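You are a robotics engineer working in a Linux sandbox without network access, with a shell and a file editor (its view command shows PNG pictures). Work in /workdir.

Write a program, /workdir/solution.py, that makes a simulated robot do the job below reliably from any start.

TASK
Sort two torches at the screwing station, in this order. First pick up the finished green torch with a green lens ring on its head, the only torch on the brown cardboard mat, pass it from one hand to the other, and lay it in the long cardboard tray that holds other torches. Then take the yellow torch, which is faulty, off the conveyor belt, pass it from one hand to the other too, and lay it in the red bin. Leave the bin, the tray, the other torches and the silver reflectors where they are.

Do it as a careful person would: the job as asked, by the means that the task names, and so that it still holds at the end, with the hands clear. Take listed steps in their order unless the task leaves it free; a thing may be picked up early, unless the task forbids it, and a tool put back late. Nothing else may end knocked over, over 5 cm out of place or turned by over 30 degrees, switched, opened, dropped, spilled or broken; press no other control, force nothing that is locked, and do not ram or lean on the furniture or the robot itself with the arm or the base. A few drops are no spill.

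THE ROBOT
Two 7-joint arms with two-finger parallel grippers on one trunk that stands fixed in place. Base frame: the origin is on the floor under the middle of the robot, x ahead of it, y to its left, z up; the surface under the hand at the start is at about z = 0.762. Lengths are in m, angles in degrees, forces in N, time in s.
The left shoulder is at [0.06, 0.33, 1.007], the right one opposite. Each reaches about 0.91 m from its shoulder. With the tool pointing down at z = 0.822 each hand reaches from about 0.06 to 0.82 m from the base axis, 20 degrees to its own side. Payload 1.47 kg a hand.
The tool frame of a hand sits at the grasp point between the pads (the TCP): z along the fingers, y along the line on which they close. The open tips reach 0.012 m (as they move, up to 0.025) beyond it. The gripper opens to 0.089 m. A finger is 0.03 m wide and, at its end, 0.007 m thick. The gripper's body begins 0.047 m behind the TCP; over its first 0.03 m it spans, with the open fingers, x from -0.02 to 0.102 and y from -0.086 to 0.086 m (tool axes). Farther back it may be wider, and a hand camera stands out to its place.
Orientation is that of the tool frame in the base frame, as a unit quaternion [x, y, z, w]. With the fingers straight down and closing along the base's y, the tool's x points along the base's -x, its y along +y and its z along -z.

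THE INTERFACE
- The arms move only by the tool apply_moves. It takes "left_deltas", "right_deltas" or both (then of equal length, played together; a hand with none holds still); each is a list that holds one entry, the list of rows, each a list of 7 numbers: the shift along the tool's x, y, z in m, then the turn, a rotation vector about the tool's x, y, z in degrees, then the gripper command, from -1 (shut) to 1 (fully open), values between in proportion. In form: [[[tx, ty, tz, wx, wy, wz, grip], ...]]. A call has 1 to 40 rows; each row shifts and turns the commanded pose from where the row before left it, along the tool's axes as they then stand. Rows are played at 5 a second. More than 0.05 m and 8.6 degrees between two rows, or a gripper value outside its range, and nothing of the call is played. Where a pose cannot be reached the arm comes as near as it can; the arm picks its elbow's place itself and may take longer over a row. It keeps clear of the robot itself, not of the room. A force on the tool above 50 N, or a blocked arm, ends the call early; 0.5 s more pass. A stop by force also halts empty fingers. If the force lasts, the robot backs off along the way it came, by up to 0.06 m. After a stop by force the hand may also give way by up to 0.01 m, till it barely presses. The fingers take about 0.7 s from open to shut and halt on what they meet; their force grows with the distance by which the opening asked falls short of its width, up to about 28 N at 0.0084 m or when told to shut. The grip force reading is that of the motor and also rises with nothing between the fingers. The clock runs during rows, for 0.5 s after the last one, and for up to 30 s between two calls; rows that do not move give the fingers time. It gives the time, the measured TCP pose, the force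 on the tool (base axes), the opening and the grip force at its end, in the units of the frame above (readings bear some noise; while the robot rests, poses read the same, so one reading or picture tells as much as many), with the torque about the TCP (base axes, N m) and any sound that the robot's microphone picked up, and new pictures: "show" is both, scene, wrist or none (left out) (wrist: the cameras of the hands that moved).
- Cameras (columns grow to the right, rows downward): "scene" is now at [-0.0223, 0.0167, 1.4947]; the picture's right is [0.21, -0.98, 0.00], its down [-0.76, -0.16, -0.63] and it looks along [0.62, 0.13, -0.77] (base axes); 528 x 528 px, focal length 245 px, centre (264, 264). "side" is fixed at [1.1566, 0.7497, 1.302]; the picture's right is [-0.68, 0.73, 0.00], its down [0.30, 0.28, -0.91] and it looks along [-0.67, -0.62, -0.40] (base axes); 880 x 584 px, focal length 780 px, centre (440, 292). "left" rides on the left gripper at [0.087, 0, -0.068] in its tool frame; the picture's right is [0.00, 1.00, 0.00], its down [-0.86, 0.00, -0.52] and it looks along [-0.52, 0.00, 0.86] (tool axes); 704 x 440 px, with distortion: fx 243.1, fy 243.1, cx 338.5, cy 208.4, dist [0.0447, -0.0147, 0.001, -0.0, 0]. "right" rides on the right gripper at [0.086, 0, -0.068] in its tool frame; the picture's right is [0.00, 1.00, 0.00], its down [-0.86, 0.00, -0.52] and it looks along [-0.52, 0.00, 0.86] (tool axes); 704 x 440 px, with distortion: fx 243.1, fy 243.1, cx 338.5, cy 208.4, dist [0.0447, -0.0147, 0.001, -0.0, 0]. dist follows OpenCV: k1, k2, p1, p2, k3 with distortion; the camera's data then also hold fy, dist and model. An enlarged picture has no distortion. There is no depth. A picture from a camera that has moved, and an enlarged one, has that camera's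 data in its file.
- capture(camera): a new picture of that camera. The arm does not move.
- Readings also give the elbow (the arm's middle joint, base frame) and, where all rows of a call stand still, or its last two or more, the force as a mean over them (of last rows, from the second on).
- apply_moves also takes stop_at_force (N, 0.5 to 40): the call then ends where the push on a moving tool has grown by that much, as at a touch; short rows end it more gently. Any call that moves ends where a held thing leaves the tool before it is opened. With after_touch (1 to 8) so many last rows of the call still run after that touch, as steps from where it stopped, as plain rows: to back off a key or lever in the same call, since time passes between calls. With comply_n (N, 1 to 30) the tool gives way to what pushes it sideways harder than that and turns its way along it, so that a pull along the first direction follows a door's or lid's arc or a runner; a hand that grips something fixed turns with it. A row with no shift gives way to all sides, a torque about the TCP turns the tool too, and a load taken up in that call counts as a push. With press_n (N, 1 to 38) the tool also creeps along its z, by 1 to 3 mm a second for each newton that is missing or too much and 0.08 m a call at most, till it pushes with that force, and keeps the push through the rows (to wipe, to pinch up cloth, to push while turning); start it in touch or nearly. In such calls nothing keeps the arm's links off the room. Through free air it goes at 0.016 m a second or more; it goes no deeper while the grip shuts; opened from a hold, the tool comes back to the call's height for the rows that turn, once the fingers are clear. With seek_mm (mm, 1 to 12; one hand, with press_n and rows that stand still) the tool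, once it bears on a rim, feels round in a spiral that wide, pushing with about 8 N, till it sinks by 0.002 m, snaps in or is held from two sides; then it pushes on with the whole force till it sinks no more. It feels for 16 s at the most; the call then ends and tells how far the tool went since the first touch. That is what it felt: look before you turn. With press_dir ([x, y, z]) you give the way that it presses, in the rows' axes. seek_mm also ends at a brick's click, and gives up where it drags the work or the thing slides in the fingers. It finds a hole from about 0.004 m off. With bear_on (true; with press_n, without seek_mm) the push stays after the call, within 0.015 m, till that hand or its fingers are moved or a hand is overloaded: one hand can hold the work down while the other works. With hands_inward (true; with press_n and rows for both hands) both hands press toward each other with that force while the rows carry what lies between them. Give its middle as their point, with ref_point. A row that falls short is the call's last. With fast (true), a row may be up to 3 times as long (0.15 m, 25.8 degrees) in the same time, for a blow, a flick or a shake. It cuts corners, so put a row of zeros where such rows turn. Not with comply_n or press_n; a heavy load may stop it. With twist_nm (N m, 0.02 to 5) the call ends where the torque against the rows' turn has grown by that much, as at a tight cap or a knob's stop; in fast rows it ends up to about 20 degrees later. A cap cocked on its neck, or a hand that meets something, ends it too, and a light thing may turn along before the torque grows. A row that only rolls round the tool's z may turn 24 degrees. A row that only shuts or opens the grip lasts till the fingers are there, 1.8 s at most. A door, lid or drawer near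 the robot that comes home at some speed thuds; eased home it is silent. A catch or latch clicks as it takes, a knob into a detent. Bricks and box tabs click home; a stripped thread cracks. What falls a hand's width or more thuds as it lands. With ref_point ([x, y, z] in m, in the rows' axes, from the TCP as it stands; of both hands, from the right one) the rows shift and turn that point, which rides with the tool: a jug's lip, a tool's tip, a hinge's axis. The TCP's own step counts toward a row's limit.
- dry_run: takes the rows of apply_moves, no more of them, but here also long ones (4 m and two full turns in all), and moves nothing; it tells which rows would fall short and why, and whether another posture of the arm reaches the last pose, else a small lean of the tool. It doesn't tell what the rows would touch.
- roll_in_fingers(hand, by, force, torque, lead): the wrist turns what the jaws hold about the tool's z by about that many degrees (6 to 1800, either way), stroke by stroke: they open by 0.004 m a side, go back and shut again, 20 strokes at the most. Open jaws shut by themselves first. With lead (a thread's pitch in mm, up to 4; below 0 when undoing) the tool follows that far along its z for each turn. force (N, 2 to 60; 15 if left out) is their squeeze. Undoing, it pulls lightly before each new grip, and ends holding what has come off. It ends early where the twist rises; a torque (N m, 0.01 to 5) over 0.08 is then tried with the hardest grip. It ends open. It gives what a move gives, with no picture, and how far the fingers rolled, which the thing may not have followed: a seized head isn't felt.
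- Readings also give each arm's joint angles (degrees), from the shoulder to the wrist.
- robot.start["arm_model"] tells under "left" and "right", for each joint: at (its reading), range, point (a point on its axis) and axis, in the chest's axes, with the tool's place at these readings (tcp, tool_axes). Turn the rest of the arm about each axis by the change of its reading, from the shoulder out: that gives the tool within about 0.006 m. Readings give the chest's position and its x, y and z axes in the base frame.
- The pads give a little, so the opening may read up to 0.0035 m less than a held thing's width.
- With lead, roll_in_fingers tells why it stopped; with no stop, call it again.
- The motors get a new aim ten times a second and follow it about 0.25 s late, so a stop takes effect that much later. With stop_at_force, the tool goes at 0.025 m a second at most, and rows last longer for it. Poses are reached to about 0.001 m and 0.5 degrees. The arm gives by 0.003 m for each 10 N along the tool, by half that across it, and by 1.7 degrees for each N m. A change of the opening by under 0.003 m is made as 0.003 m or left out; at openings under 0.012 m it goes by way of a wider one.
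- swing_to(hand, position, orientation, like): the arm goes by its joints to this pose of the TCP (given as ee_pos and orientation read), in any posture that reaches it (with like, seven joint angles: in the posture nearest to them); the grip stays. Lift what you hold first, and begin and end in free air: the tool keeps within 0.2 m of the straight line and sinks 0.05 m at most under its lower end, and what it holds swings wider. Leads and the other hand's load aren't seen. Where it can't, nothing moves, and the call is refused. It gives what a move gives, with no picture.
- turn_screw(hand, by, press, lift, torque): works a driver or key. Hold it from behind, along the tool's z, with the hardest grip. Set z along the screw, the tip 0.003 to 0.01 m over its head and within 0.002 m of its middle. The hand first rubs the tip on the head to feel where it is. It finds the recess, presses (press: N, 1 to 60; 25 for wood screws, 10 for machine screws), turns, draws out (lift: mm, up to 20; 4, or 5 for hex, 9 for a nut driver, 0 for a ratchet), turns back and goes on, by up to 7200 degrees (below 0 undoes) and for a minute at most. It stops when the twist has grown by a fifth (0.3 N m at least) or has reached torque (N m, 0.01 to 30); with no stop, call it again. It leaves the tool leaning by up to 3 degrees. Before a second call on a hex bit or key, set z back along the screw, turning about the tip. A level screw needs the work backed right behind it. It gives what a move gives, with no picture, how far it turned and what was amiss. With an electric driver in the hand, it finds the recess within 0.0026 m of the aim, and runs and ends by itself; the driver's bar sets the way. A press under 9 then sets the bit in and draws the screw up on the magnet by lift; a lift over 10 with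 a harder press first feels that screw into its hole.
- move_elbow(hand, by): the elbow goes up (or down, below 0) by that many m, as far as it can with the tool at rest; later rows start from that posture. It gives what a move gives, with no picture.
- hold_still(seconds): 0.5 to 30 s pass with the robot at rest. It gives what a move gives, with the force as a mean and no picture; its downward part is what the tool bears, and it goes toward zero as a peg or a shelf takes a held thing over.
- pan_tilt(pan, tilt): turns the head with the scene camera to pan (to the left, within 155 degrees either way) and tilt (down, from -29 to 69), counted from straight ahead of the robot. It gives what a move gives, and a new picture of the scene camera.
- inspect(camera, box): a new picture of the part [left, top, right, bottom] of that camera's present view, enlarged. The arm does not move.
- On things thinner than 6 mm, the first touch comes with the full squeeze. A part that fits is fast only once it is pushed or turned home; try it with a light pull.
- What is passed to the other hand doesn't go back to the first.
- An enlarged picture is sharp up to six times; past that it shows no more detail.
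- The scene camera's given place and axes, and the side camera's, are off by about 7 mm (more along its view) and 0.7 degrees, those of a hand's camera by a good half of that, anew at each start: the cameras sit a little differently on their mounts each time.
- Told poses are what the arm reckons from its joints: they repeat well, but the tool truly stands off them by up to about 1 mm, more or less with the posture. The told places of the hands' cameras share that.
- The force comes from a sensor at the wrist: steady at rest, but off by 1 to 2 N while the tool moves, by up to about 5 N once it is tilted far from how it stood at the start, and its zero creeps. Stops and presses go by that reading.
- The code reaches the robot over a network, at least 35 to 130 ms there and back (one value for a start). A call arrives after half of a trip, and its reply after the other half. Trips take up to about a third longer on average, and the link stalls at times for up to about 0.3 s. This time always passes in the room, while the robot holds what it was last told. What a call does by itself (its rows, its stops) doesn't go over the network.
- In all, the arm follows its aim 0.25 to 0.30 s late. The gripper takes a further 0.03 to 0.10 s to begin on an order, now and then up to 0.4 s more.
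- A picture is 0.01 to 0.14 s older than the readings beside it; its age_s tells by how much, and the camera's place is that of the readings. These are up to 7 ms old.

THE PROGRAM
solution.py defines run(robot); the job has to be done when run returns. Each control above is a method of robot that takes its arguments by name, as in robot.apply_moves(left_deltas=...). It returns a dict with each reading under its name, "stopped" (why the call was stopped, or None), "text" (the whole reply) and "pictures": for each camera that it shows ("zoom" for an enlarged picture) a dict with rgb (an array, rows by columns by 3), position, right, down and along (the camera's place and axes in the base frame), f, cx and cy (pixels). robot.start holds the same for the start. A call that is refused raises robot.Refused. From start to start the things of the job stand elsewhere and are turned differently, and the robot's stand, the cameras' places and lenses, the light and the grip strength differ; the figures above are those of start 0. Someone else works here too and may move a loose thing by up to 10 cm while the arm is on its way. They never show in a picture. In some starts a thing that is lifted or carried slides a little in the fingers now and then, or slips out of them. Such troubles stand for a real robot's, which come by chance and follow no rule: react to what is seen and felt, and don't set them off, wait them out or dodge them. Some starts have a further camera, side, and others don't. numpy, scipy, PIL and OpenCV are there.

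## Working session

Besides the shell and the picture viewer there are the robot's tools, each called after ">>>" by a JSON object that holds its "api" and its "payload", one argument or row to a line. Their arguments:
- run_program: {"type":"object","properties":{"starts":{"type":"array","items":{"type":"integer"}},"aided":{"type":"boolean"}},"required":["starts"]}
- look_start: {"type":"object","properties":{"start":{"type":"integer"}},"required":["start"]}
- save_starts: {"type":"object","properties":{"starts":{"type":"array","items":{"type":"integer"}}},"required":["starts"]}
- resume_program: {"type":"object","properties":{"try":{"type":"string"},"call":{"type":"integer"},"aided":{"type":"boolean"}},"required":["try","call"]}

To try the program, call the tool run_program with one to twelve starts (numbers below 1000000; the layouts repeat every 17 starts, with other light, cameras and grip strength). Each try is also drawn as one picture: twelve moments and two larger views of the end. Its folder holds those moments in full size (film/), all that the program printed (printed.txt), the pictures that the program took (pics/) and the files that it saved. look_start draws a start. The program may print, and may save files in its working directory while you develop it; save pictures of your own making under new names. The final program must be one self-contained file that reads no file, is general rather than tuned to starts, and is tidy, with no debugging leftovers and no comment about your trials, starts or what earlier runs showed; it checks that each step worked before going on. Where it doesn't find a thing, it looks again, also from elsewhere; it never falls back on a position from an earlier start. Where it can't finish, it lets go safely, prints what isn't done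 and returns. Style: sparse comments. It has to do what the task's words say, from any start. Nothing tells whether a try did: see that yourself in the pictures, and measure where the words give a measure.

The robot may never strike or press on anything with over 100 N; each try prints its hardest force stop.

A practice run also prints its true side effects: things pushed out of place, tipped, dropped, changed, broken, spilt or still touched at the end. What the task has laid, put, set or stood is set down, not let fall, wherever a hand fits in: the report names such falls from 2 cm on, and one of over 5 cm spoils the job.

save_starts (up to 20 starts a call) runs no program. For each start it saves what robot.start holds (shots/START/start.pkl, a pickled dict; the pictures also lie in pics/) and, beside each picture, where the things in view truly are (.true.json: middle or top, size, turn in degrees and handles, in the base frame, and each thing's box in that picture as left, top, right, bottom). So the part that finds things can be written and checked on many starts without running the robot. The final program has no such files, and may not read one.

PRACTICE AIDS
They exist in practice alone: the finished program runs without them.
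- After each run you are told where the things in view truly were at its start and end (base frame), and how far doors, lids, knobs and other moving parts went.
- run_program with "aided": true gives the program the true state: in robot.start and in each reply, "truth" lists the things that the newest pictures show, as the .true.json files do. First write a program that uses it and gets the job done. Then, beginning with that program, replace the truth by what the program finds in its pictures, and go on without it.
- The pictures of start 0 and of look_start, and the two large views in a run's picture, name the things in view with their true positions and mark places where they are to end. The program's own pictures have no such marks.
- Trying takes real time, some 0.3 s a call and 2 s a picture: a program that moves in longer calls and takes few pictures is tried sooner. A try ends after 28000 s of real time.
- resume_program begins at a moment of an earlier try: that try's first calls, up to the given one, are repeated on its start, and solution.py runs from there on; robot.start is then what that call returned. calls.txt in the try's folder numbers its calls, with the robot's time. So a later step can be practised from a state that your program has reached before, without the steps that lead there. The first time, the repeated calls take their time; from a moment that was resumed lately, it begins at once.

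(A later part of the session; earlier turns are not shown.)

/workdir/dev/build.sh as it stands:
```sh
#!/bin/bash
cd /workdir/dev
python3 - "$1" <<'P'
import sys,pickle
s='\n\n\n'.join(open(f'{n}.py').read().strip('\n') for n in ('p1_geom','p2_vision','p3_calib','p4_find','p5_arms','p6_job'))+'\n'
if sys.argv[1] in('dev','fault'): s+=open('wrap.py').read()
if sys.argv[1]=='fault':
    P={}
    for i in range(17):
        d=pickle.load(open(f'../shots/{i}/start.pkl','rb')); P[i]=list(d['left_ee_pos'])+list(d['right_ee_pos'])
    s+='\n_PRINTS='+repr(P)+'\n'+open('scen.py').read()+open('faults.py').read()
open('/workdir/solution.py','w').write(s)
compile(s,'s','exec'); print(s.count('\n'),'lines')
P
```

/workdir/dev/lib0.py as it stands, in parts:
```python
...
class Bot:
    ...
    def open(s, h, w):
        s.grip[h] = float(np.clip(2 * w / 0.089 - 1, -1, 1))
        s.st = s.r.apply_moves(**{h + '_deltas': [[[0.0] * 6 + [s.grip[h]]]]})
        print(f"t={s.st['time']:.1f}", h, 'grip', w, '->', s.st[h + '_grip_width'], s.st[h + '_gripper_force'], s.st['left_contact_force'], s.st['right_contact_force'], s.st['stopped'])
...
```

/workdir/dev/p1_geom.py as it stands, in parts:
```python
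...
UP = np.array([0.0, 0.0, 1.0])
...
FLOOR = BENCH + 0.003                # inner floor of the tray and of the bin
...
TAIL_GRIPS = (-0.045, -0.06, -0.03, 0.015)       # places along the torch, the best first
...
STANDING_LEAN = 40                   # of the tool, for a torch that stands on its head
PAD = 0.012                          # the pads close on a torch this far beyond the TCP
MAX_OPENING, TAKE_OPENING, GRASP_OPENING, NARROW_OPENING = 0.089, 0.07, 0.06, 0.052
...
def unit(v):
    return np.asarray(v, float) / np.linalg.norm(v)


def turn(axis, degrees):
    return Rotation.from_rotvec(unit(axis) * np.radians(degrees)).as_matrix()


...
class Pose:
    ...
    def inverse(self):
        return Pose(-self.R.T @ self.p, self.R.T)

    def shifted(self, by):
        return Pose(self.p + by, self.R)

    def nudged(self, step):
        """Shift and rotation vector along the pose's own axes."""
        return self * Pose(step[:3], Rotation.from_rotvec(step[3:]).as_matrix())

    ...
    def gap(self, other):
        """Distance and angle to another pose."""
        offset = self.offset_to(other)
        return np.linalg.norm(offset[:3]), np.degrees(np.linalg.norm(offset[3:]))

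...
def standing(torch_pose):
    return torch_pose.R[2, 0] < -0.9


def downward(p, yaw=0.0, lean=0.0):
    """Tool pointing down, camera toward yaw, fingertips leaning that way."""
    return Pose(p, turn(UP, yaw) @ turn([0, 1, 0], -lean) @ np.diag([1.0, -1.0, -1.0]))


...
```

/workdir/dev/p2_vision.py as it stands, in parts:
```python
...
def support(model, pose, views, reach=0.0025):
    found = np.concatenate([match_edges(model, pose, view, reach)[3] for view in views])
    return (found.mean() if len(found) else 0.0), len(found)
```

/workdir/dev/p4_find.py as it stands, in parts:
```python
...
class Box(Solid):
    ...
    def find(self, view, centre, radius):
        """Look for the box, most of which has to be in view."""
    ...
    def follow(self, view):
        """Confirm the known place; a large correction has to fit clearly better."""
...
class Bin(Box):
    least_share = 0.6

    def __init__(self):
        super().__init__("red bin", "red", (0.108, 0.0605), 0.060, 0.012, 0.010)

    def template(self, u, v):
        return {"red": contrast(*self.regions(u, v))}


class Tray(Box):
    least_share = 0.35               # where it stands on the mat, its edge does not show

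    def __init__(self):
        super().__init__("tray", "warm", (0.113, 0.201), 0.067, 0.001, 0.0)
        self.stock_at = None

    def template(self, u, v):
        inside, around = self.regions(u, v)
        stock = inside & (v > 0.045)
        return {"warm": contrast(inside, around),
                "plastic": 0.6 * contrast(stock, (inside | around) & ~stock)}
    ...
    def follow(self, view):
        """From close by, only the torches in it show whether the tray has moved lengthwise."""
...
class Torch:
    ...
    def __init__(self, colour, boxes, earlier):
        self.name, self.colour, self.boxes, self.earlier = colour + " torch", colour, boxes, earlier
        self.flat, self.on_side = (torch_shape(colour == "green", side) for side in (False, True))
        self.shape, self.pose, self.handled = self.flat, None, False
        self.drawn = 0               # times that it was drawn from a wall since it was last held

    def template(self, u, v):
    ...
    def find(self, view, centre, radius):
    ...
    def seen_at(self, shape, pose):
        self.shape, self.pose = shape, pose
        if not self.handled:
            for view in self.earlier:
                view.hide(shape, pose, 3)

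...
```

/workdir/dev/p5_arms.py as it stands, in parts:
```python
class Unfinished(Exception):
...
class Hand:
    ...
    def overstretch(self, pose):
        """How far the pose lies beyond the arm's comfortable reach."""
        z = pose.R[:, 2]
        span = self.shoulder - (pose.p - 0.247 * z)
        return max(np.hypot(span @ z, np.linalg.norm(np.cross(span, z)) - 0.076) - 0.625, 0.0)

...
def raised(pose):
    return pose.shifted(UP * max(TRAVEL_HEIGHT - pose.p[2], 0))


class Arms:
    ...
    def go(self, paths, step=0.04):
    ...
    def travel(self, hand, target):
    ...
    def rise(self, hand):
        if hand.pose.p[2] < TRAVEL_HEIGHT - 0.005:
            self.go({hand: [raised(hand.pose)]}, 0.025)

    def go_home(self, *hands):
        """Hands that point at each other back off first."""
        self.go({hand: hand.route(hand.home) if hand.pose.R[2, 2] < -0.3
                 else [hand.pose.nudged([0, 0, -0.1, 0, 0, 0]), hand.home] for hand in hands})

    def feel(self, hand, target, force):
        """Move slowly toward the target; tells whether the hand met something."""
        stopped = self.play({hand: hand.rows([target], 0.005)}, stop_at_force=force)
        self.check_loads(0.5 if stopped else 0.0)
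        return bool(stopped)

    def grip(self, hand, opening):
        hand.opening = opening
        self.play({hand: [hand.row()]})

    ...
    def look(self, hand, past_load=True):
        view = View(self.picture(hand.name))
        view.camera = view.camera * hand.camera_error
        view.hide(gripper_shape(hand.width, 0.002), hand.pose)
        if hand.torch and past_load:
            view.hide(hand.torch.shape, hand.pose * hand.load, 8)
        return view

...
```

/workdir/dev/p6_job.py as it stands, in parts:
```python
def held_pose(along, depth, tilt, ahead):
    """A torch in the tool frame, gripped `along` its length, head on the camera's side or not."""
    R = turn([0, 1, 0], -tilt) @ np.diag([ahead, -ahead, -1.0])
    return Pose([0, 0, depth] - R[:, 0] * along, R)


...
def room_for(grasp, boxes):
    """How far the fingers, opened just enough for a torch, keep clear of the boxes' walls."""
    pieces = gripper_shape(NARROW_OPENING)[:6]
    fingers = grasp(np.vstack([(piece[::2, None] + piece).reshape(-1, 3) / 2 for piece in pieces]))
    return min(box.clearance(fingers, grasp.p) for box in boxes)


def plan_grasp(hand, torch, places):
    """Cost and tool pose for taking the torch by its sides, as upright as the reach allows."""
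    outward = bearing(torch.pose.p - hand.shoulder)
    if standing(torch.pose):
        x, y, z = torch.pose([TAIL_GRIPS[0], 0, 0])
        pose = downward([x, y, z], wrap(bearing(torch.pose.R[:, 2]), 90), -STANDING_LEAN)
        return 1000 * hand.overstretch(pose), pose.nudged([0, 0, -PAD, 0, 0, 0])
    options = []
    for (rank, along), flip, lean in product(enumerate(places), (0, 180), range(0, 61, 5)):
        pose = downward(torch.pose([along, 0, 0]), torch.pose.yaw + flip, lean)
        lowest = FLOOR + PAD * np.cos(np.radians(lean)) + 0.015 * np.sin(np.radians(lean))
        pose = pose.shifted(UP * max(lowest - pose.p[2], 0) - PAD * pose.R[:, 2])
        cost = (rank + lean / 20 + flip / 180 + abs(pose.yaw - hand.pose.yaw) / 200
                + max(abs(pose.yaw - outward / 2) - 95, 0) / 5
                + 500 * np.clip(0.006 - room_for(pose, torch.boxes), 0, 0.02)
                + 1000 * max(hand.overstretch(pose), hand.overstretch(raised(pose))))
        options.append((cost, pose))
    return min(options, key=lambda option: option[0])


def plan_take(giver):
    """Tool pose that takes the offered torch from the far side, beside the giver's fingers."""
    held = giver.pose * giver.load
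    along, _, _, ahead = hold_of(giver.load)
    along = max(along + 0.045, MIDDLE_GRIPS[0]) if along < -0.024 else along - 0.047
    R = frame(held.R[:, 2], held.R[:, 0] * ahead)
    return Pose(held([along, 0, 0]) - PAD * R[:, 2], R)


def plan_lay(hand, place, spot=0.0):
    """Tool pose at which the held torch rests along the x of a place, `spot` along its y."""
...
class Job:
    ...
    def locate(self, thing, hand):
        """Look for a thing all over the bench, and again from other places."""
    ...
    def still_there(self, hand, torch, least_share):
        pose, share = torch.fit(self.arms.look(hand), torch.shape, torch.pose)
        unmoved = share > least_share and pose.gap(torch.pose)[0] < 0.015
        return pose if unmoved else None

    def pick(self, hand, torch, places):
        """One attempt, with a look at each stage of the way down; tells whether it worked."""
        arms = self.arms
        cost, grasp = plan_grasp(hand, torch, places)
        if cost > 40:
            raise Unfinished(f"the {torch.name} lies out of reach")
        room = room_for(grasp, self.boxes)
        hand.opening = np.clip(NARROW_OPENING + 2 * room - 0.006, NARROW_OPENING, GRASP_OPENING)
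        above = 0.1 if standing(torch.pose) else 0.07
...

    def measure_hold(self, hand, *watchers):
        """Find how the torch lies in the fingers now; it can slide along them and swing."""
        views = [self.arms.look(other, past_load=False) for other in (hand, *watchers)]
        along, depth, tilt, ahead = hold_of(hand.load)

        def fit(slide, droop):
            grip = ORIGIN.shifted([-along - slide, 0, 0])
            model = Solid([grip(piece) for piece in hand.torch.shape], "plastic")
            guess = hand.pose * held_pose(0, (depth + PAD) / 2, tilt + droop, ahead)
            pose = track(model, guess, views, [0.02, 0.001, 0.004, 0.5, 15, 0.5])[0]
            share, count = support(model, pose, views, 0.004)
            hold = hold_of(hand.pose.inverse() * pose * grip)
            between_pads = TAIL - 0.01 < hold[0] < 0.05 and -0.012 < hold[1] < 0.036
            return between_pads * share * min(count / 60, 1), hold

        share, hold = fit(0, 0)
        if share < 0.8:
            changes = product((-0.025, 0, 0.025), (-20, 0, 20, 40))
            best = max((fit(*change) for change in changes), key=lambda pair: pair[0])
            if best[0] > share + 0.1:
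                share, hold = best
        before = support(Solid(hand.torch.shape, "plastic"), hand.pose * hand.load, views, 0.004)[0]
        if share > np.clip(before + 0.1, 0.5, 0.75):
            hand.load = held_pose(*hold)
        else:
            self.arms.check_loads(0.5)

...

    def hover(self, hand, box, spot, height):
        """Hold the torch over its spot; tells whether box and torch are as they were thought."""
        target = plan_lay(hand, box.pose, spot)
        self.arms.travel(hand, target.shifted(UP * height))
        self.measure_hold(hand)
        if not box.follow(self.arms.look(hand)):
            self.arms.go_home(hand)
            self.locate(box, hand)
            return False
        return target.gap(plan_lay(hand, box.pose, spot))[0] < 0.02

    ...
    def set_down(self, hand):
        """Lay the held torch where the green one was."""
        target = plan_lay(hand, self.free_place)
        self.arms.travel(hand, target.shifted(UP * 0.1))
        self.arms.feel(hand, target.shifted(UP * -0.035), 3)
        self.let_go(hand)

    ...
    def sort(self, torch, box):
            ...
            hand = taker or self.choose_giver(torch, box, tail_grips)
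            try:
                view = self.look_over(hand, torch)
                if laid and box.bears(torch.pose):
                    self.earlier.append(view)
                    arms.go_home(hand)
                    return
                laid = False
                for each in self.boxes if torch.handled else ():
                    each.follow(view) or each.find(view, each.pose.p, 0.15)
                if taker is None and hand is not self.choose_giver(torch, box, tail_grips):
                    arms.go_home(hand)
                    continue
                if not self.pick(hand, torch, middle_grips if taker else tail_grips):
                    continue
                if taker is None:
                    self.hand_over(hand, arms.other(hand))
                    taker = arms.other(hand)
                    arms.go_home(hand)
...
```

View /workdir/v/m.png

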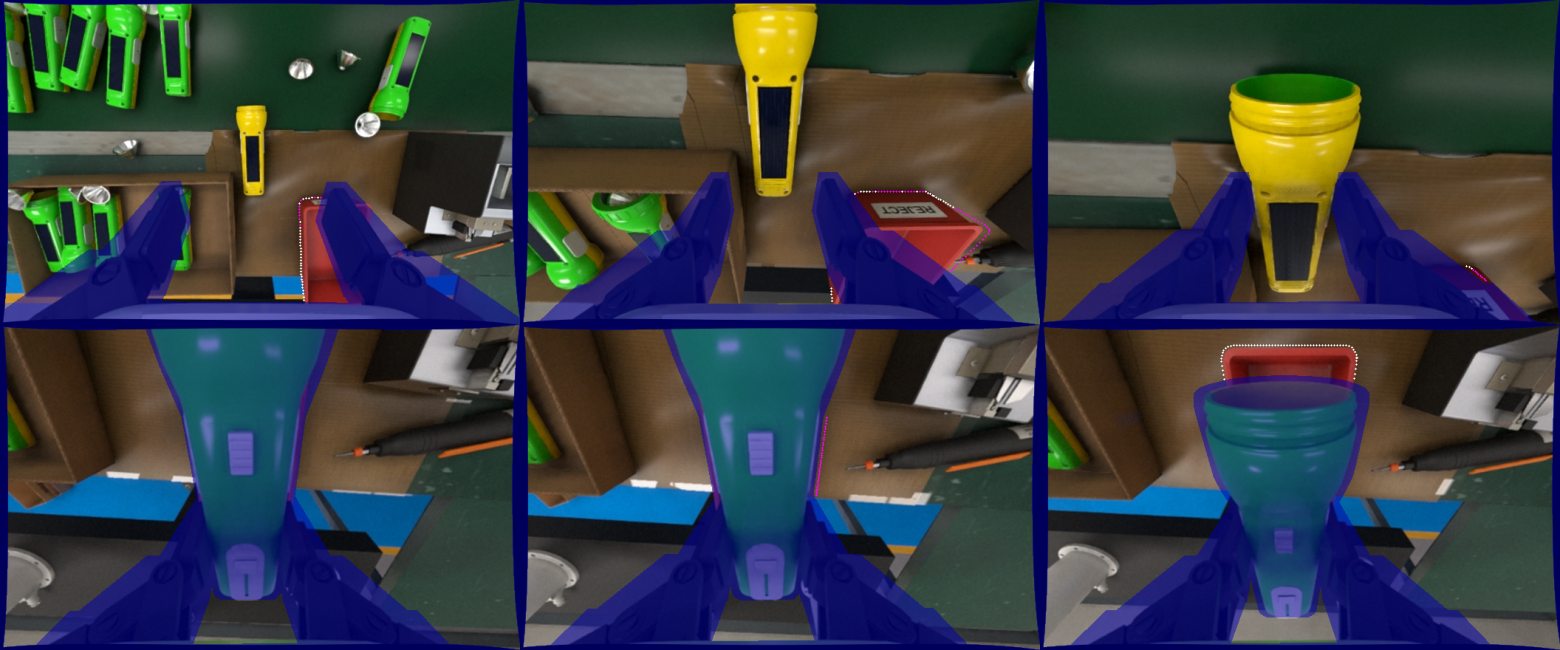

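```bash
cd /workdir/dev; python3 - <<'E'
s=open('p6_job.py').read()
def rep(a,b,n=1):
    global s
    assert s.count(a)>=1,a
    s=s.replace(a,b)
rep('''def plan_grasp(hand''','''def way_clear(grasp, boxes):
    """The least sideways shift that would give the fingers enough room, or the most there is."""
    def gain(d):
        return min(room_for(grasp.shifted(d * grasp.R[:, 1]), boxes), 0.012) - 0.1 * abs(d)

    return max(np.linspace(-0.035, 0.035, 15), key=gain) * grasp.R[:, 1]


def plan_grasp(hand''')
old=s[s.index('    def pick(self'):s.index('    def measure_hold')]
rep(old,'''    def reach_round(self, hand, torch, places):
        """Bring the open fingers down beside the torch, with a look at each stage of the way."""
        arms = self.arms
        cost, grasp = plan_grasp(hand, torch, places)
        if cost > 40:
            raise Unfinished(f"the {torch.name} lies out of reach")
        room = room_for(grasp, self.boxes)
        hand.opening = np.clip(NARROW_OPENING + 2 * room - 0.006, NARROW_OPENING, GRASP_OPENING)
        above = 0.1 if standing(torch.pose) else 0.07
        arms.travel(hand, grasp.shifted(UP * above))
        pose = self.still_there(hand, torch, 0.5)
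        if pose is None:
            return False
        torch.seen_at(torch.shape, pose)
        grasp = plan_grasp(hand, torch, places)[1]
        shift = way_clear(grasp, self.boxes)
        cramped = np.linalg.norm(shift) > 0.007 and not standing(pose)
        if not (cramped and room < 0):
            arms.travel(hand, grasp.shifted(UP * (above - 0.01)))
            if not arms.feel(hand, grasp, 5) or hand.pose.p[2] < grasp.p[2] + 0.007:
                return self.still_there(hand, torch, 0.4) is not None
        torch.handled = True
        if cramped:
            self.draw_clear(hand, grasp, shift)
        else:
            places.append(places.pop(0))
        return False

    def draw_clear(self, hand, grasp, shift):
        """Pinch a torch that lies by a wall, the tool leaning off the wall, and draw it away."""
        arms, away = self.arms, unit(shift)
        pinch = Pose(grasp([0, 0, PAD]) + 0.002 * away, turn(np.cross(UP, away), 15) @ grasp.R)
        pinch = pinch.nudged([0, 0, -PAD - 0.004, 0, 0, 0])
        arms.go({hand: [grasp.shifted(0.07 * UP), pinch.shifted(0.014 * away + 0.06 * UP)]})
        for offset in (0.014 * away + 0.024 * UP, 0.024 * UP, 0 * UP):
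            if arms.feel(hand, pinch.shifted(offset), 10):
                break
        arms.grip(hand, 0.0)
        arms.feel(hand, hand.pose.shifted(shift + 0.003 * UP), 10)
        arms.grip(hand, NARROW_OPENING)

    def pick(self, hand, torch, places):
        """One attempt; tells whether it worked. A standing torch is only laid flat."""
        arms = self.arms
        if not self.reach_round(hand, torch, places):
            return False
        arms.grip(hand, 0.0)
        torch.handled = True
        if not hand.gripping_body:
            arms.grip(hand, GRASP_OPENING)
            places.append(places.pop(0))
            return False
        self.free_place = self.free_place or torch.pose
        torch.shape = torch.on_side if hand.width < 0.038 else torch.flat
        hand.torch, hand.load = torch, hand.pose.inverse() * torch.pose
        if standing(torch.pose):
            hand.load = held_pose(TAIL_GRIPS[0], PAD, 90 - STANDING_LEAN, 1)
            arms.go({hand: [hand.pose.shifted(UP * 0.12)]})
            self.set_down(hand)
            return False
        arms.rise(hand)
        return True

''')
old=s[s.index('    def hover(self'):s.index('            target = plan_lay(hand, box.pose, spot)\n            arms.go({hand: [target.shifted(UP * 0.08)]})')]
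rep(old,'''    def hover(self, hand, box, spot, offset):
        """Hold the torch near its spot; tells whether box and torch are as they were thought."""
        target = plan_lay(hand, box.pose, spot)
        self.arms.travel(hand, target.shifted(offset))
        self.measure_hold(hand)
        view = self.arms.look(hand)
        behind_torch = support(box, box.pose, [view])[1] < 30
        if not (behind_torch or box.follow(view)):
            self.arms.go_home(hand)
            self.locate(box, hand)
            return False
        return target.gap(plan_lay(hand, box.pose, spot))[0] < 0.02

    def lay(self, hand, box):
        """Lower the torch till it touches, and let go only if that is at the floor's height."""
        arms, misses = self.arms, 0
        offsets = [0, -hand.side * box.look_aside, 0.15], [0, 0, 0.105]
        for _ in range(6):
            spot = box.spots[misses % len(box.spots)]
            if not all(self.hover(hand, box, spot, offset) for offset in offsets):
                continue
''')
rep('''                for each in self.boxes if torch.handled else ():
                    each.follow(view) or each.find(view, each.pose.p, 0.15)
''','''                if torch.handled and not self.bin.follow(view):
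                    self.bin.find(view, self.bin.pose.p, 0.15)
''')
open('p6_job.py','w').write(s)
s=open('p4_find.py').read()
rep('''        self.drawn = 0               # times that it was drawn from a wall since it was last held
''','')
rep('''    least_share = 0.6
''','''    least_share = 0.6
    look_aside = 0.1                 # from right above, a held torch may hide all of it
''')
rep('''its edge does not show
''','''its edge does not show
    look_aside = 0.0
''')
open('p4_find.py','w').write(s)
E
./build.sh fault
```

```text
1386 lines
```

>>> {"api": "run_program", "payload": {
  "starts": [8,9,11,13,16,4],
  "aided": true
}}

```text
start 8: the program ran to its end; ended at 120 s after 92 calls; force stops 0; side effects: none; picture: runs/013_start8/film.png
truly, at the start (base frame, m): green-ringed torch middle [0.374, -0.035, 0.785], turned -90.0 degrees; cardboard tray top [0.348, 0.249, 0.766], turned -89.0 degrees; unscrewed torch middle [0.727, 0.056, 0.781], turned -83.0 degrees; red reject bin top [0.35, -0.2, 0.765], turned -98.0 degrees; reject bin middle [0.35, -0.2, 0.792], turned -98.0 degrees; feeder power switch middle [0.521, -0.407, 0.904], turned to 12.0 degrees (shut -12.0, open 12.0); screw feeder middle [0.458, -0.358, 0.832], turned -94.0 degrees; lens ring middle [0.454, -0.035, 0.793], turned -90.0 degrees; fitted reflector middle [0.441, -0.035, 0.788], turned -90.0 degrees; reflector middle [0.563, -0.208, 0.771], turned -68.0 degrees; screwdriver bit middle [0.293, -0.315, 0.781], turned to -0.0 degrees (shut 0.0, open 360.0); cardboard tray middle [0.348, 0.249, 0.795], turned -89.0 degrees; reflector middle [0.438, 0.3, 0.796], turned 17.0 degrees; screwed torch middle [0.336, 0.302, 0.787], turned 92.0 degrees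; reflector middle [0.438, 0.339, 0.8], turned -32.0 degrees; reflector middle [0.51, 0.254, 0.773], turned 50.0 degrees
truly, at the end (base frame, m): green-ringed torch middle [0.351, 0.16, 0.789], turned 91.0 degrees; cardboard tray top [0.348, 0.249, 0.766], turned -89.0 degrees; unscrewed torch middle [0.349, -0.2, 0.789], turned 82.0 degrees; red reject bin top [0.35, -0.2, 0.765], turned -98.0 degrees; torch switch middle [0.371, -0.203, 0.809], slid to -0.0 (shut 0.0, open 0.005); green-ringed torch switch middle [0.373, 0.16, 0.81], slid to -0.0 (shut 0.0, open 0.005); feeder power switch middle [0.521, -0.407, 0.904], turned to 12.0 degrees (shut -12.0, open 12.0); lens ring middle [0.431, 0.162, 0.796], turned 91.0 degrees; reflector middle [0.438, 0.3, 0.797], turned 17.0 degrees; fitted reflector middle [0.418, 0.162, 0.791], turned 86.0 degrees; screw feeder middle [0.458, -0.358, 0.832], turned -94.0 degrees; reflector middle [0.438, 0.339, 0.8], turned -32.0 degrees; reject bin middle [0.35, -0.2, 0.792], turned -98.0 degrees; cardboard tray middle [0.348, 0.249, 0.795], turned -89.0 degrees; screw middle [0.493, -0.399, 0.84], turned -101.0 degrees; screwed torch middle [0.336, 0.302, 0.787], turned 92.0 degrees
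truly, parts that move: feeder power switch turns from -12 (shut) to 12 (open) degrees: 12 at the start, 12 to 12 on the way, 12 at the end; screwdriver bit turns from 0 (shut) to 360 (open) degrees: -0 at the start, -0 to -0 on the way, -0 at the end; green-ringed torch plug slider slides from 0 (shut) to 16 (open) mm: 0 at the start, 0 to 0 on the way, 0 at the end; green-ringed torch switch slides from 0 (shut) to 5 (open) mm: 0 at the start, 0 to 0 on the way, -0 at the end; screwdriver lever turns from 0 (shut) to 4 (open) degrees: -0 at the start, -0 to -0 on the way, -0 at the end; torch plug slider slides from 0 (shut) to 16 (open) mm: 0 at the start, 0 to 0 on the way, 0 at the end; torch switch slides from 0 (shut) to 5 (open) mm: 0 at the start, 0 to 0 on the way, -0 at the end
  FAULT shift green pick (0.06, 0.02, 20) 0
    still_there None
    find green torch True [ 0.372 -0.034  0.788] yaw -0 err [-2.  1.  3.] -0.1 share 0.99 101
  FAULT shift yellow pick (-0.03, 0.07, -20) 0
    still_there None
    find yellow torch True [0.727 0.057 0.783] yaw 7 err [0. 1. 2.] -0.4 share 0.99 106
scenario 8 unused [] calls 92 pics 41 t 120.4

start 9: the program ran to its end; ended at 115 s after 88 calls; force stops 0; side effects: none; picture: runs/013_start9/film.png
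truly, at the start (base frame, m): green-ringed torch middle [0.474, -0.035, 0.785], turned -90.0 degrees; cardboard tray top [0.448, 0.249, 0.766], turned -89.0 degrees; unscrewed torch middle [0.827, 0.056, 0.781], turned -83.0 degrees; red reject bin top [0.417, -0.164, 0.765], turned -84.0 degrees; reject bin middle [0.417, -0.164, 0.792], turned -84.0 degrees; screwdriver bit middle [0.393, -0.315, 0.781], turned to -0.0 degrees (shut 0.0, open 360.0); fitted reflector middle [0.541, -0.035, 0.788], turned -90.0 degrees; lens ring middle [0.554, -0.035, 0.793], turned -90.0 degrees; screw feeder middle [0.558, -0.358, 0.832], turned -94.0 degrees; screwed torch middle [0.436, 0.302, 0.787], turned 92.0 degrees; cardboard tray middle [0.448, 0.249, 0.795], turned -89.0 degrees; feeder power switch middle [0.621, -0.407, 0.904], turned to 12.0 degrees (shut -12.0, open 12.0); reflector middle [0.538, 0.3, 0.796], turned 17.0 degrees; reflector middle [0.663, -0.208, 0.771], turned -68.0 degrees; reflector middle [0.538, 0.339, 0.8], turned -32.0 degrees; screwed torch middle [0.459, 0.366, 0.787], turned 92.0 degrees
truly, at the end (base frame, m): green-ringed torch middle [0.451, 0.16, 0.789], turned 91.0 degrees; cardboard tray top [0.448, 0.249, 0.766], turned -89.0 degrees; unscrewed torch middle [0.419, -0.163, 0.789], turned 96.0 degrees; red reject bin top [0.417, -0.164, 0.765], turned -84.0 degrees; torch switch middle [0.441, -0.161, 0.809], slid to -0.0 (shut 0.0, open 0.005); green-ringed torch switch middle [0.473, 0.161, 0.81], slid to -0.0 (shut 0.0, open 0.005); green-ringed torch plug slider middle [0.388, 0.159, 0.795], slid to 0.0 (shut 0.0, open 0.016); torch plug slider middle [0.356, -0.17, 0.795], slid to 0.0 (shut 0.0, open 0.016); cardboard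 tray middle [0.448, 0.249, 0.795], turned -89.0 degrees; screwed torch middle [0.436, 0.302, 0.787], turned 92.0 degrees; reject bin middle [0.417, -0.164, 0.792], turned -84.0 degrees; fitted reflector middle [0.518, 0.163, 0.792], turned 87.0 degrees; lens ring middle [0.532, 0.162, 0.796], turned 91.0 degrees; screwdriver bit middle [0.393, -0.315, 0.781], turned to -0.0 degrees (shut 0.0, open 360.0); reflector middle [0.538, 0.3, 0.797], turned 17.0 degrees; reflector middle [0.538, 0.339, 0.8], turned -32.0 degrees
truly, parts that move: screwdriver bit turns from 0 (shut) to 360 (open) degrees: -0 at the start, -0 to -0 on the way, -0 at the end; feeder power switch turns from -12 (shut) to 12 (open) degrees: 12 at the start, 12 to 12 on the way, 12 at the end; screwdriver lever turns from 0 (shut) to 4 (open) degrees: -0 at the start, -0 to -0 on the way, -0 at the end; green-ringed torch plug slider slides from 0 (shut) to 16 (open) mm: 0 at the start, 0 to 0 on the way, 0 at the end; green-ringed torch switch slides from 0 (shut) to 5 (open) mm: -0 at the start, -0 to -0 on the way, -0 at the end; torch plug slider slides from 0 (shut) to 16 (open) mm: 0 at the start, 0 to 0 on the way, 0 at the end; torch switch slides from 0 (shut) to 5 (open) mm: 0 at the start, 0 to 0 on the way, -0 at the end
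    find green torch True [ 0.474 -0.034  0.786] yaw 0 err [-0.  1.  1.] 0.2 share 1.00 106
  FAULT shift green lay (0.0, 0.08, 10) 1
    find yellow torch True [0.826 0.057 0.785] yaw 7 err [-1.  1.  4.] -0.3 share 0.98 101
  FAULT shift yellow lay (0.07, 0.03, 25) 1
scenario 9 unused [] calls 88 pics 41 t 115.0

start 11: the program ran to its end; ended at 119 s after 90 calls; force stops 0; side effects: none; picture: runs/013_start11/film.png
truly, at the start (base frame, m): green-ringed torch middle [0.424, -0.035, 0.785], turned -90.0 degrees; cardboard tray top [0.393, 0.277, 0.766], turned -89.0 degrees; unscrewed torch middle [0.777, 0.056, 0.781], turned -83.0 degrees; red reject bin top [0.415, -0.214, 0.765], turned -90.0 degrees; reject bin middle [0.415, -0.214, 0.792], turned -90.0 degrees; feeder power switch middle [0.571, -0.407, 0.904], turned to 12.0 degrees (shut -12.0, open 12.0); screw feeder middle [0.508, -0.358, 0.832], turned -94.0 degrees; lens ring middle [0.504, -0.035, 0.793], turned -90.0 degrees; fitted reflector middle [0.491, -0.035, 0.788], turned -90.0 degrees; screwdriver bit middle [0.343, -0.315, 0.781], turned to -0.0 degrees (shut 0.0, open 360.0); reflector middle [0.613, -0.208, 0.771], turned -68.0 degrees; cardboard tray middle [0.393, 0.277, 0.795], turned -89.0 degrees; screwed torch middle [0.382, 0.33, 0.787], turned 91.0 degrees; reflector middle [0.483, 0.325, 0.794], turned 22.0 degrees; screwdriver lever middle [0.364, -0.446, 0.799], turned to -0.0 degrees (shut 0.0, open 4.0); electric screwdriver middle [0.376, -0.443, 0.782], turned -165.0 degrees
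truly, at the end (base frame, m): green-ringed torch middle [0.396, 0.187, 0.789], turned 90.0 degrees; cardboard tray top [0.393, 0.277, 0.766], turned -89.0 degrees; unscrewed torch middle [0.415, -0.214, 0.789], turned 91.0 degrees; red reject bin top [0.415, -0.214, 0.765], turned -90.0 degrees; torch switch middle [0.437, -0.214, 0.809], slid to -0.0 (shut 0.0, open 0.005); green-ringed torch switch middle [0.418, 0.187, 0.81], slid to -0.0 (shut 0.0, open 0.005); lens ring middle [0.476, 0.187, 0.796], turned 90.0 degrees; torch plug slider middle [0.352, -0.215, 0.795], slid to 0.0 (shut 0.0, open 0.016); fitted reflector middle [0.463, 0.188, 0.791], turned 85.0 degrees; reject bin middle [0.415, -0.214, 0.792], turned -90.0 degrees; green-ringed torch plug slider middle [0.333, 0.186, 0.795], slid to 0.0 (shut 0.0, open 0.016); feeder power switch middle [0.571, -0.407, 0.904], turned to 12.0 degrees (shut -12.0, open 12.0); cardboard tray middle [0.393, 0.277, 0.795], turned -89.0 degrees; screw middle [0.519, -0.38, 0.84], turned -133.0 degrees; reflector middle [0.483, 0.325, 0.794], turned 22.0 degrees; screw feeder middle [0.508, -0.358, 0.832], turned -94.0 degrees
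truly, parts that move: feeder power switch turns from -12 (shut) to 12 (open) degrees: 12 at the start, 12 to 12 on the way, 12 at the end; screwdriver bit turns from 0 (shut) to 360 (open) degrees: -0 at the start, -0 to -0 on the way, -0 at the end; screwdriver lever turns from 0 (shut) to 4 (open) degrees: -0 at the start, -0 to -0 on the way, -0 at the end; green-ringed torch plug slider slides from 0 (shut) to 16 (open) mm: 0 at the start, 0 to 0 on the way, 0 at the end; green-ringed torch switch slides from 0 (shut) to 5 (open) mm: 0 at the start, 0 to 0 on the way, -0 at the end; torch plug slider slides from 0 (shut) to 16 (open) mm: 0 at the start, 0 to 0 on the way, 0 at the end; torch switch slides from 0 (shut) to 5 (open) mm: 0 at the start, 0 to 0 on the way, -0 at the end
  FAULT shift green still_there (-0.06, 0.0, 0) 0
    still_there None
    find green torch True [ 0.425 -0.034  0.785] yaw 0 err [ 1.  1. -0.] 0.0 share 1.00 106
  FAULT shift yellow look_over (0.05, 0.08, 10) 0
    find yellow torch True [0.779 0.058 0.786] yaw 7 err [2. 2. 5.] -0.4 share 0.95 97
scenario 11 unused [] calls 90 pics 40 t 118.8

start 13: the program ran to its end; ended at 112 s after 95 calls; force stops 0; side effects: none; picture: runs/013_start13/film.png
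truly, at the start (base frame, m): green-ringed torch middle [0.374, -0.035, 0.785], turned -90.0 degrees; cardboard tray top [0.348, 0.249, 0.766], turned -89.0 degrees; unscrewed torch middle [0.727, 0.056, 0.781], turned -83.0 degrees; red reject bin top [0.303, -0.188, 0.765], turned 78.0 degrees; lens ring middle [0.454, -0.035, 0.793], turned -90.0 degrees; fitted reflector middle [0.441, -0.035, 0.788], turned -90.0 degrees; reject bin middle [0.303, -0.188, 0.792], turned 78.0 degrees; reflector middle [0.438, 0.3, 0.796], turned 17.0 degrees; reflector middle [0.563, -0.208, 0.771], turned -68.0 degrees; feeder power switch middle [0.521, -0.407, 0.904], turned to 12.0 degrees (shut -12.0, open 12.0); reflector middle [0.51, 0.254, 0.773], turned 50.0 degrees; cardboard tray middle [0.348, 0.249, 0.795], turned -89.0 degrees; screw feeder middle [0.458, -0.358, 0.832], turned -94.0 degrees; reflector middle [0.438, 0.339, 0.8], turned -32.0 degrees; screwed torch middle [0.336, 0.302, 0.787], turned 92.0 degrees; screwdriver bit middle [0.293, -0.315, 0.781], turned to -0.0 degrees (shut 0.0, open 360.0)
truly, at the end (base frame, m): green-ringed torch middle [0.35, 0.16, 0.789], turned 91.0 degrees; cardboard tray top [0.348, 0.249, 0.766], turned -89.0 degrees; unscrewed torch middle [0.303, -0.189, 0.789], turned 78.0 degrees; red reject bin top [0.303, -0.188, 0.765], turned 78.0 degrees; green-ringed torch switch middle [0.372, 0.161, 0.81], slid to -0.0 (shut 0.0, open 0.005); feeder power switch middle [0.521, -0.407, 0.904], turned to 12.0 degrees (shut -12.0, open 12.0); lens ring middle [0.431, 0.161, 0.796], turned 91.0 degrees; torch switch middle [0.325, -0.194, 0.809], slid to -0.0 (shut 0.0, open 0.005); reflector middle [0.438, 0.3, 0.797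], turned 17.0 degrees; fitted reflector middle [0.417, 0.162, 0.791], turned 85.0 degrees; screw feeder middle [0.458, -0.358, 0.832], turned -94.0 degrees; reflector middle [0.438, 0.339, 0.8], turned -32.0 degrees; cardboard tray middle [0.348, 0.249, 0.795], turned -89.0 degrees; screwed torch middle [0.336, 0.302, 0.787], turned 92.0 degrees; reflector middle [0.51, 0.254, 0.773], turned 50.0 degrees; green-ringed torch plug slider middle [0.287, 0.16, 0.795], slid to 0.0 (shut 0.0, open 0.016)
truly, parts that move: feeder power switch turns from -12 (shut) to 12 (open) degrees: 12 at the start, 12 to 12 on the way, 12 at the end; screwdriver bit turns from 0 (shut) to 360 (open) degrees: -0 at the start, -0 to -0 on the way, -0 at the end; green-ringed torch plug slider slides from 0 (shut) to 16 (open) mm: 0 at the start, 0 to 0 on the way, 0 at the end; green-ringed torch switch slides from 0 (shut) to 5 (open) mm: -0 at the start, -0 to -0 on the way, -0 at the end; screwdriver lever turns from 0 (shut) to 4 (open) degrees: -0 at the start, -0 to -0 on the way, -0 at the end; torch plug slider slides from 0 (shut) to 16 (open) mm: 0 at the start, 0 to 0 on the way, 0 at the end; torch switch slides from 0 (shut) to 5 (open) mm: 0 at the start, 0 to 0 on the way, -0 at the end
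  FAULT shift green after hover (0.03, -0.09, -8) 1
  FAULT shift yellow after hover (-0.03, 0.05, -15) 1
scenario 13 unused [] calls 95 pics 46 t 112.1

start 16: the program ran to its end; ended at 165 s after 132 calls; force stops 0; side effects: none; picture: runs/013_start16/film.png
truly, at the start (base frame, m): green-ringed torch middle [0.424, -0.035, 0.785], turned -90.0 degrees; cardboard tray top [0.355, 0.275, 0.766], turned 90.0 degrees; unscrewed torch middle [0.777, 0.056, 0.781], turned -83.0 degrees; red reject bin top [0.411, -0.171, 0.765], turned 104.0 degrees; reject bin middle [0.411, -0.171, 0.792], turned 104.0 degrees; lens ring middle [0.504, -0.035, 0.793], turned -90.0 degrees; fitted reflector middle [0.491, -0.035, 0.788], turned -90.0 degrees; reflector middle [0.262, 0.105, 0.824], turned 162.0 degrees; screw feeder middle [0.508, -0.358, 0.832], turned -94.0 degrees; screwdriver bit middle [0.343, -0.315, 0.781], turned to -0.0 degrees (shut 0.0, open 360.0); feeder power switch middle [0.571, -0.407, 0.904], turned to 12.0 degrees (shut -12.0, open 12.0); screwed torch middle [0.358, 0.108, 0.789], turned 90.0 degrees; screwed torch middle [0.342, 0.159, 0.788], turned -89.0 degrees; reflector middle [0.613, -0.208, 0.771], turned -68.0 degrees; reflector middle [0.264, 0.188, 0.799], turned 143.0 degrees; screwed torch middle [0.366, 0.222, 0.788], turned -89.0 degrees
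truly, at the end (base frame, m): green-ringed torch middle [0.356, 0.362, 0.788], turned 90.0 degrees; cardboard tray top [0.355, 0.275, 0.766], turned 90.0 degrees; unscrewed torch middle [0.412, -0.169, 0.789], turned 104.0 degrees; red reject bin top [0.411, -0.171, 0.765], turned 104.0 degrees; torch switch middle [0.433, -0.164, 0.809], slid to -0.0 (shut 0.0, open 0.005); torch plug slider middle [0.351, -0.184, 0.795], slid to 0.0 (shut 0.0, open 0.016); screwed torch middle [0.366, 0.222, 0.788], turned -89.0 degrees; reject bin middle [0.411, -0.171, 0.792], turned 104.0 degrees; feeder power switch middle [0.571, -0.407, 0.904], turned to 12.0 degrees (shut -12.0, open 12.0); screwed torch middle [0.342, 0.159, 0.788], turned -89.0 degrees; screw middle [0.519, -0.38, 0.84], turned -133.0 degrees; cardboard tray middle [0.355, 0.275, 0.795], turned 90.0 degrees; screw feeder middle [0.508, -0.358, 0.832], turned -94.0 degrees; screw middle [0.51, -0.397, 0.84], turned 169.0 degrees; screw middle [0.534, -0.382, 0.84], turned 121.0 degrees; screw middle [0.527, -0.385, 0.84], turned -174.0 degrees
truly, parts that move: screwdriver bit turns from 0 (shut) to 360 (open) degrees: -0 at the start, -0 to -0 on the way, -0 at the end; feeder power switch turns from -12 (shut) to 12 (open) degrees: 12 at the start, 12 to 12 on the way, 12 at the end; green-ringed torch plug slider slides from 0 (shut) to 16 (open) mm: 0 at the start, 0 to 0 on the way, 0 at the end; green-ringed torch switch slides from 0 (shut) to 5 (open) mm: -0 at the start, -0 to -0 on the way, -0 at the end; screwdriver lever turns from 0 (shut) to 4 (open) degrees: -0 at the start, -0 to -0 on the way, -0 at the end; torch plug slider slides from 0 (shut) to 16 (open) mm: 0 at the start, 0 to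 0 on the way, 0 at the end; torch switch slides from 0 (shut) to 5 (open) mm: 0 at the start, 0 to 0 on the way, -0 at the end
scenario 16 unused [] calls 132 pics 61 t 165.0

start 4: the program ran to its end; ended at 176 s after 128 calls; force stops 0; side effects: reflector was pushed out of place; picture: runs/013_start4/film.png
truly, at the start (base frame, m): green-ringed torch middle [0.474, -0.035, 0.785], turned -90.0 degrees; cardboard tray top [0.448, 0.249, 0.766], turned -89.0 degrees; unscrewed torch middle [0.827, 0.056, 0.781], turned -83.0 degrees; red reject bin top [0.412, -0.15, 0.765], turned 94.0 degrees; reject bin middle [0.412, -0.15, 0.792], turned 94.0 degrees; screwdriver bit middle [0.393, -0.315, 0.781], turned to -0.0 degrees (shut 0.0, open 360.0); cardboard tray middle [0.448, 0.249, 0.795], turned -89.0 degrees; fitted reflector middle [0.541, -0.035, 0.788], turned -90.0 degrees; lens ring middle [0.554, -0.035, 0.793], turned -90.0 degrees; screw feeder middle [0.558, -0.358, 0.832], turned -94.0 degrees; screwed torch middle [0.436, 0.302, 0.787], turned 92.0 degrees; feeder power switch middle [0.621, -0.407, 0.904], turned to 12.0 degrees (shut -12.0, open 12.0); reflector middle [0.538, 0.3, 0.796], turned 17.0 degrees; screwed torch middle [0.459, 0.366, 0.787], turned 92.0 degrees; reflector middle [0.663, -0.208, 0.771], turned -68.0 degrees; reflector middle [0.538, 0.339, 0.8], turned -32.0 degrees
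truly, at the end (base frame, m): green-ringed torch middle [0.453, 0.16, 0.791], turned -85.0 degrees; cardboard tray top [0.449, 0.263, 0.766], turned -88.0 degrees; unscrewed torch middle [0.412, -0.152, 0.789], turned 94.0 degrees; red reject bin top [0.412, -0.152, 0.765], turned 93.0 degrees; torch switch middle [0.434, -0.15, 0.809], slid to -0.0 (shut 0.0, open 0.005); torch plug slider middle [0.35, -0.156, 0.795], slid to 0.0 (shut 0.0, open 0.016); cardboard tray middle [0.449, 0.263, 0.795], turned -88.0 degrees; reject bin middle [0.412, -0.152, 0.792], turned 93.0 degrees; screwed torch middle [0.437, 0.316, 0.787], turned 92.0 degrees; fitted reflector middle [0.52, 0.164, 0.791], turned -76.0 degrees; lens ring middle [0.534, 0.163, 0.795], turned -85.0 degrees; screwdriver bit middle [0.393, -0.315, 0.781], turned to -0.0 degrees (shut 0.0, open 360.0); reflector middle [0.537, 0.288, 0.778], turned -5.0 degrees; screw middle [0.569, -0.38, 0.84], turned -133.0 degrees; screw feeder middle [0.558, -0.358, 0.832], turned -94.0 degrees; feeder power switch middle [0.621, -0.407, 0.904], turned to 12.0 degrees (shut -12.0, open 12.0)
truly, parts that move: screwdriver bit turns from 0 (shut) to 360 (open) degrees: -0 at the start, -0 to -0 on the way, -0 at the end; feeder power switch turns from -12 (shut) to 12 (open) degrees: 12 at the start, 12 to 12 on the way, 12 at the end; screwdriver lever turns from 0 (shut) to 4 (open) degrees: -0 at the start, -0 to -0 on the way, -0 at the end; green-ringed torch plug slider slides from 0 (shut) to 16 (open) mm: 0 at the start, 0 to 0 on the way, 0 at the end; green-ringed torch switch slides from 0 (shut) to 5 (open) mm: -0 at the start, -0 to -0 on the way, -0 at the end; direction switch slides from 0 (shut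) to 6 (open) mm: 0 at the start, 0 to 0 on the way, 0 at the end; torch switch slides from 0 (shut) to 5 (open) mm: -0 at the start, -0 to -0 on the way, -0 at the end; torch plug slider slides from 0 (shut) to 16 (open) mm: 0 at the start, 0 to 0 on the way, 0 at the end
  FAULT drop green ('hover', 'travel') left [ 0.527 -0.016  0.989]
The green torch slipped out of the left hand; looking for it.
    find green torch True [ 0.493 -0.062  0.79 ] yaw -12 err [0. 1. 2.] -2.6 share 0.81 90
    find green torch True [ 0.493 -0.062  0.79 ] yaw -12 err [-0.  1.  2.] -2.9 share 0.81 88
  POSTURE 49 left [ 39.  15.   0. 138. -26.  -2.  56.] [0.1601, 0.2499, 1.2761]
  POSTURE 50 left [ 42.  16.  -2. 136. -26.  -1.  58.] [0.159, 0.2421, 1.2742]
  POSTURE 51 left [ 46.  20.  -6. 136. -27.  -6.  59.] [0.1688, 0.2258, 1.2641]
  POSTURE 52 left [ 46.  20.  -6. 136. -27.  -6.  59.] [0.1688, 0.2258, 1.2641]
  TRUTH moved cardboard tray [0.448, 0.249, 0.795] -89.0 [0.449, 0.258, 0.795] -88.0
  POSTURE 53 left [ 40.  19.  -2. 138. -27.  -6.  57.] [0.1721, 0.2399, 1.2681]
  TRUTH moved cardboard tray [0.449, 0.258, 0.795] -88.0 [0.449, 0.262, 0.795] -88.0
  POSTURE 54 left [ 41.  19.  -4. 138. -27.  -6.  57.] [0.171, 0.238, 1.2681]
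    draw_clear
    find green torch True [ 0.499 -0.043  0.791] yaw -13 err [-0.  0.  4.] -3.4 share 0.81 89
  FAULT drop yellow ('hand_over', 'go') left [0.776 0.051 0.95 ]
The yellow torch slipped out of the left hand; looking for it.
    find yellow torch True [0.619 0.008 0.789] yaw 4 err [3. 0. 6.] -0.2 share 1.00 81
scenario 4 unused [] calls 128 pics 44 t 176.0
```

```bash
cd /workdir/dev; python3 - <<'E'
s=open('p6_job.py').read()
def rep(a,b,n=1):
    global s
    assert s.count(a)>=1,a
    s=s.replace(a,b)
old=s[s.index('    options = []\n    for (rank'):s.index('def plan_take')]
rep(old,'''    options = []
    for rank, along in enumerate(places):
        point = torch.pose([along, 0, 0])
        room = room_for(downward(point + PAD * UP, torch.pose.yaw), torch.boxes)
        for flip, lean in product((0, 180), range(0, 61, 5)):
            pose = downward(point, torch.pose.yaw + flip, lean)
            lowest = FLOOR + PAD * np.cos(np.radians(lean)) + 0.015 * np.sin(np.radians(lean))
            pose = pose.shifted(UP * max(lowest - point[2], 0) - PAD * pose.R[:, 2])
            cost = (rank + lean / 20 + flip / 180 + abs(pose.yaw - hand.pose.yaw) / 200
                    + max(abs(pose.yaw - outward / 2) - 95, 0) / 5
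                    + 500 * np.clip(0.006 - room, 0, 0.02)
                    + 1000 * max(hand.overstretch(pose), hand.overstretch(raised(pose))))
            options.append((cost, pose))
    return min(options, key=lambda option: option[0])


''')
open('p6_job.py','w').write(s)
E
./build.sh fault
```

```text
1389 lines
```

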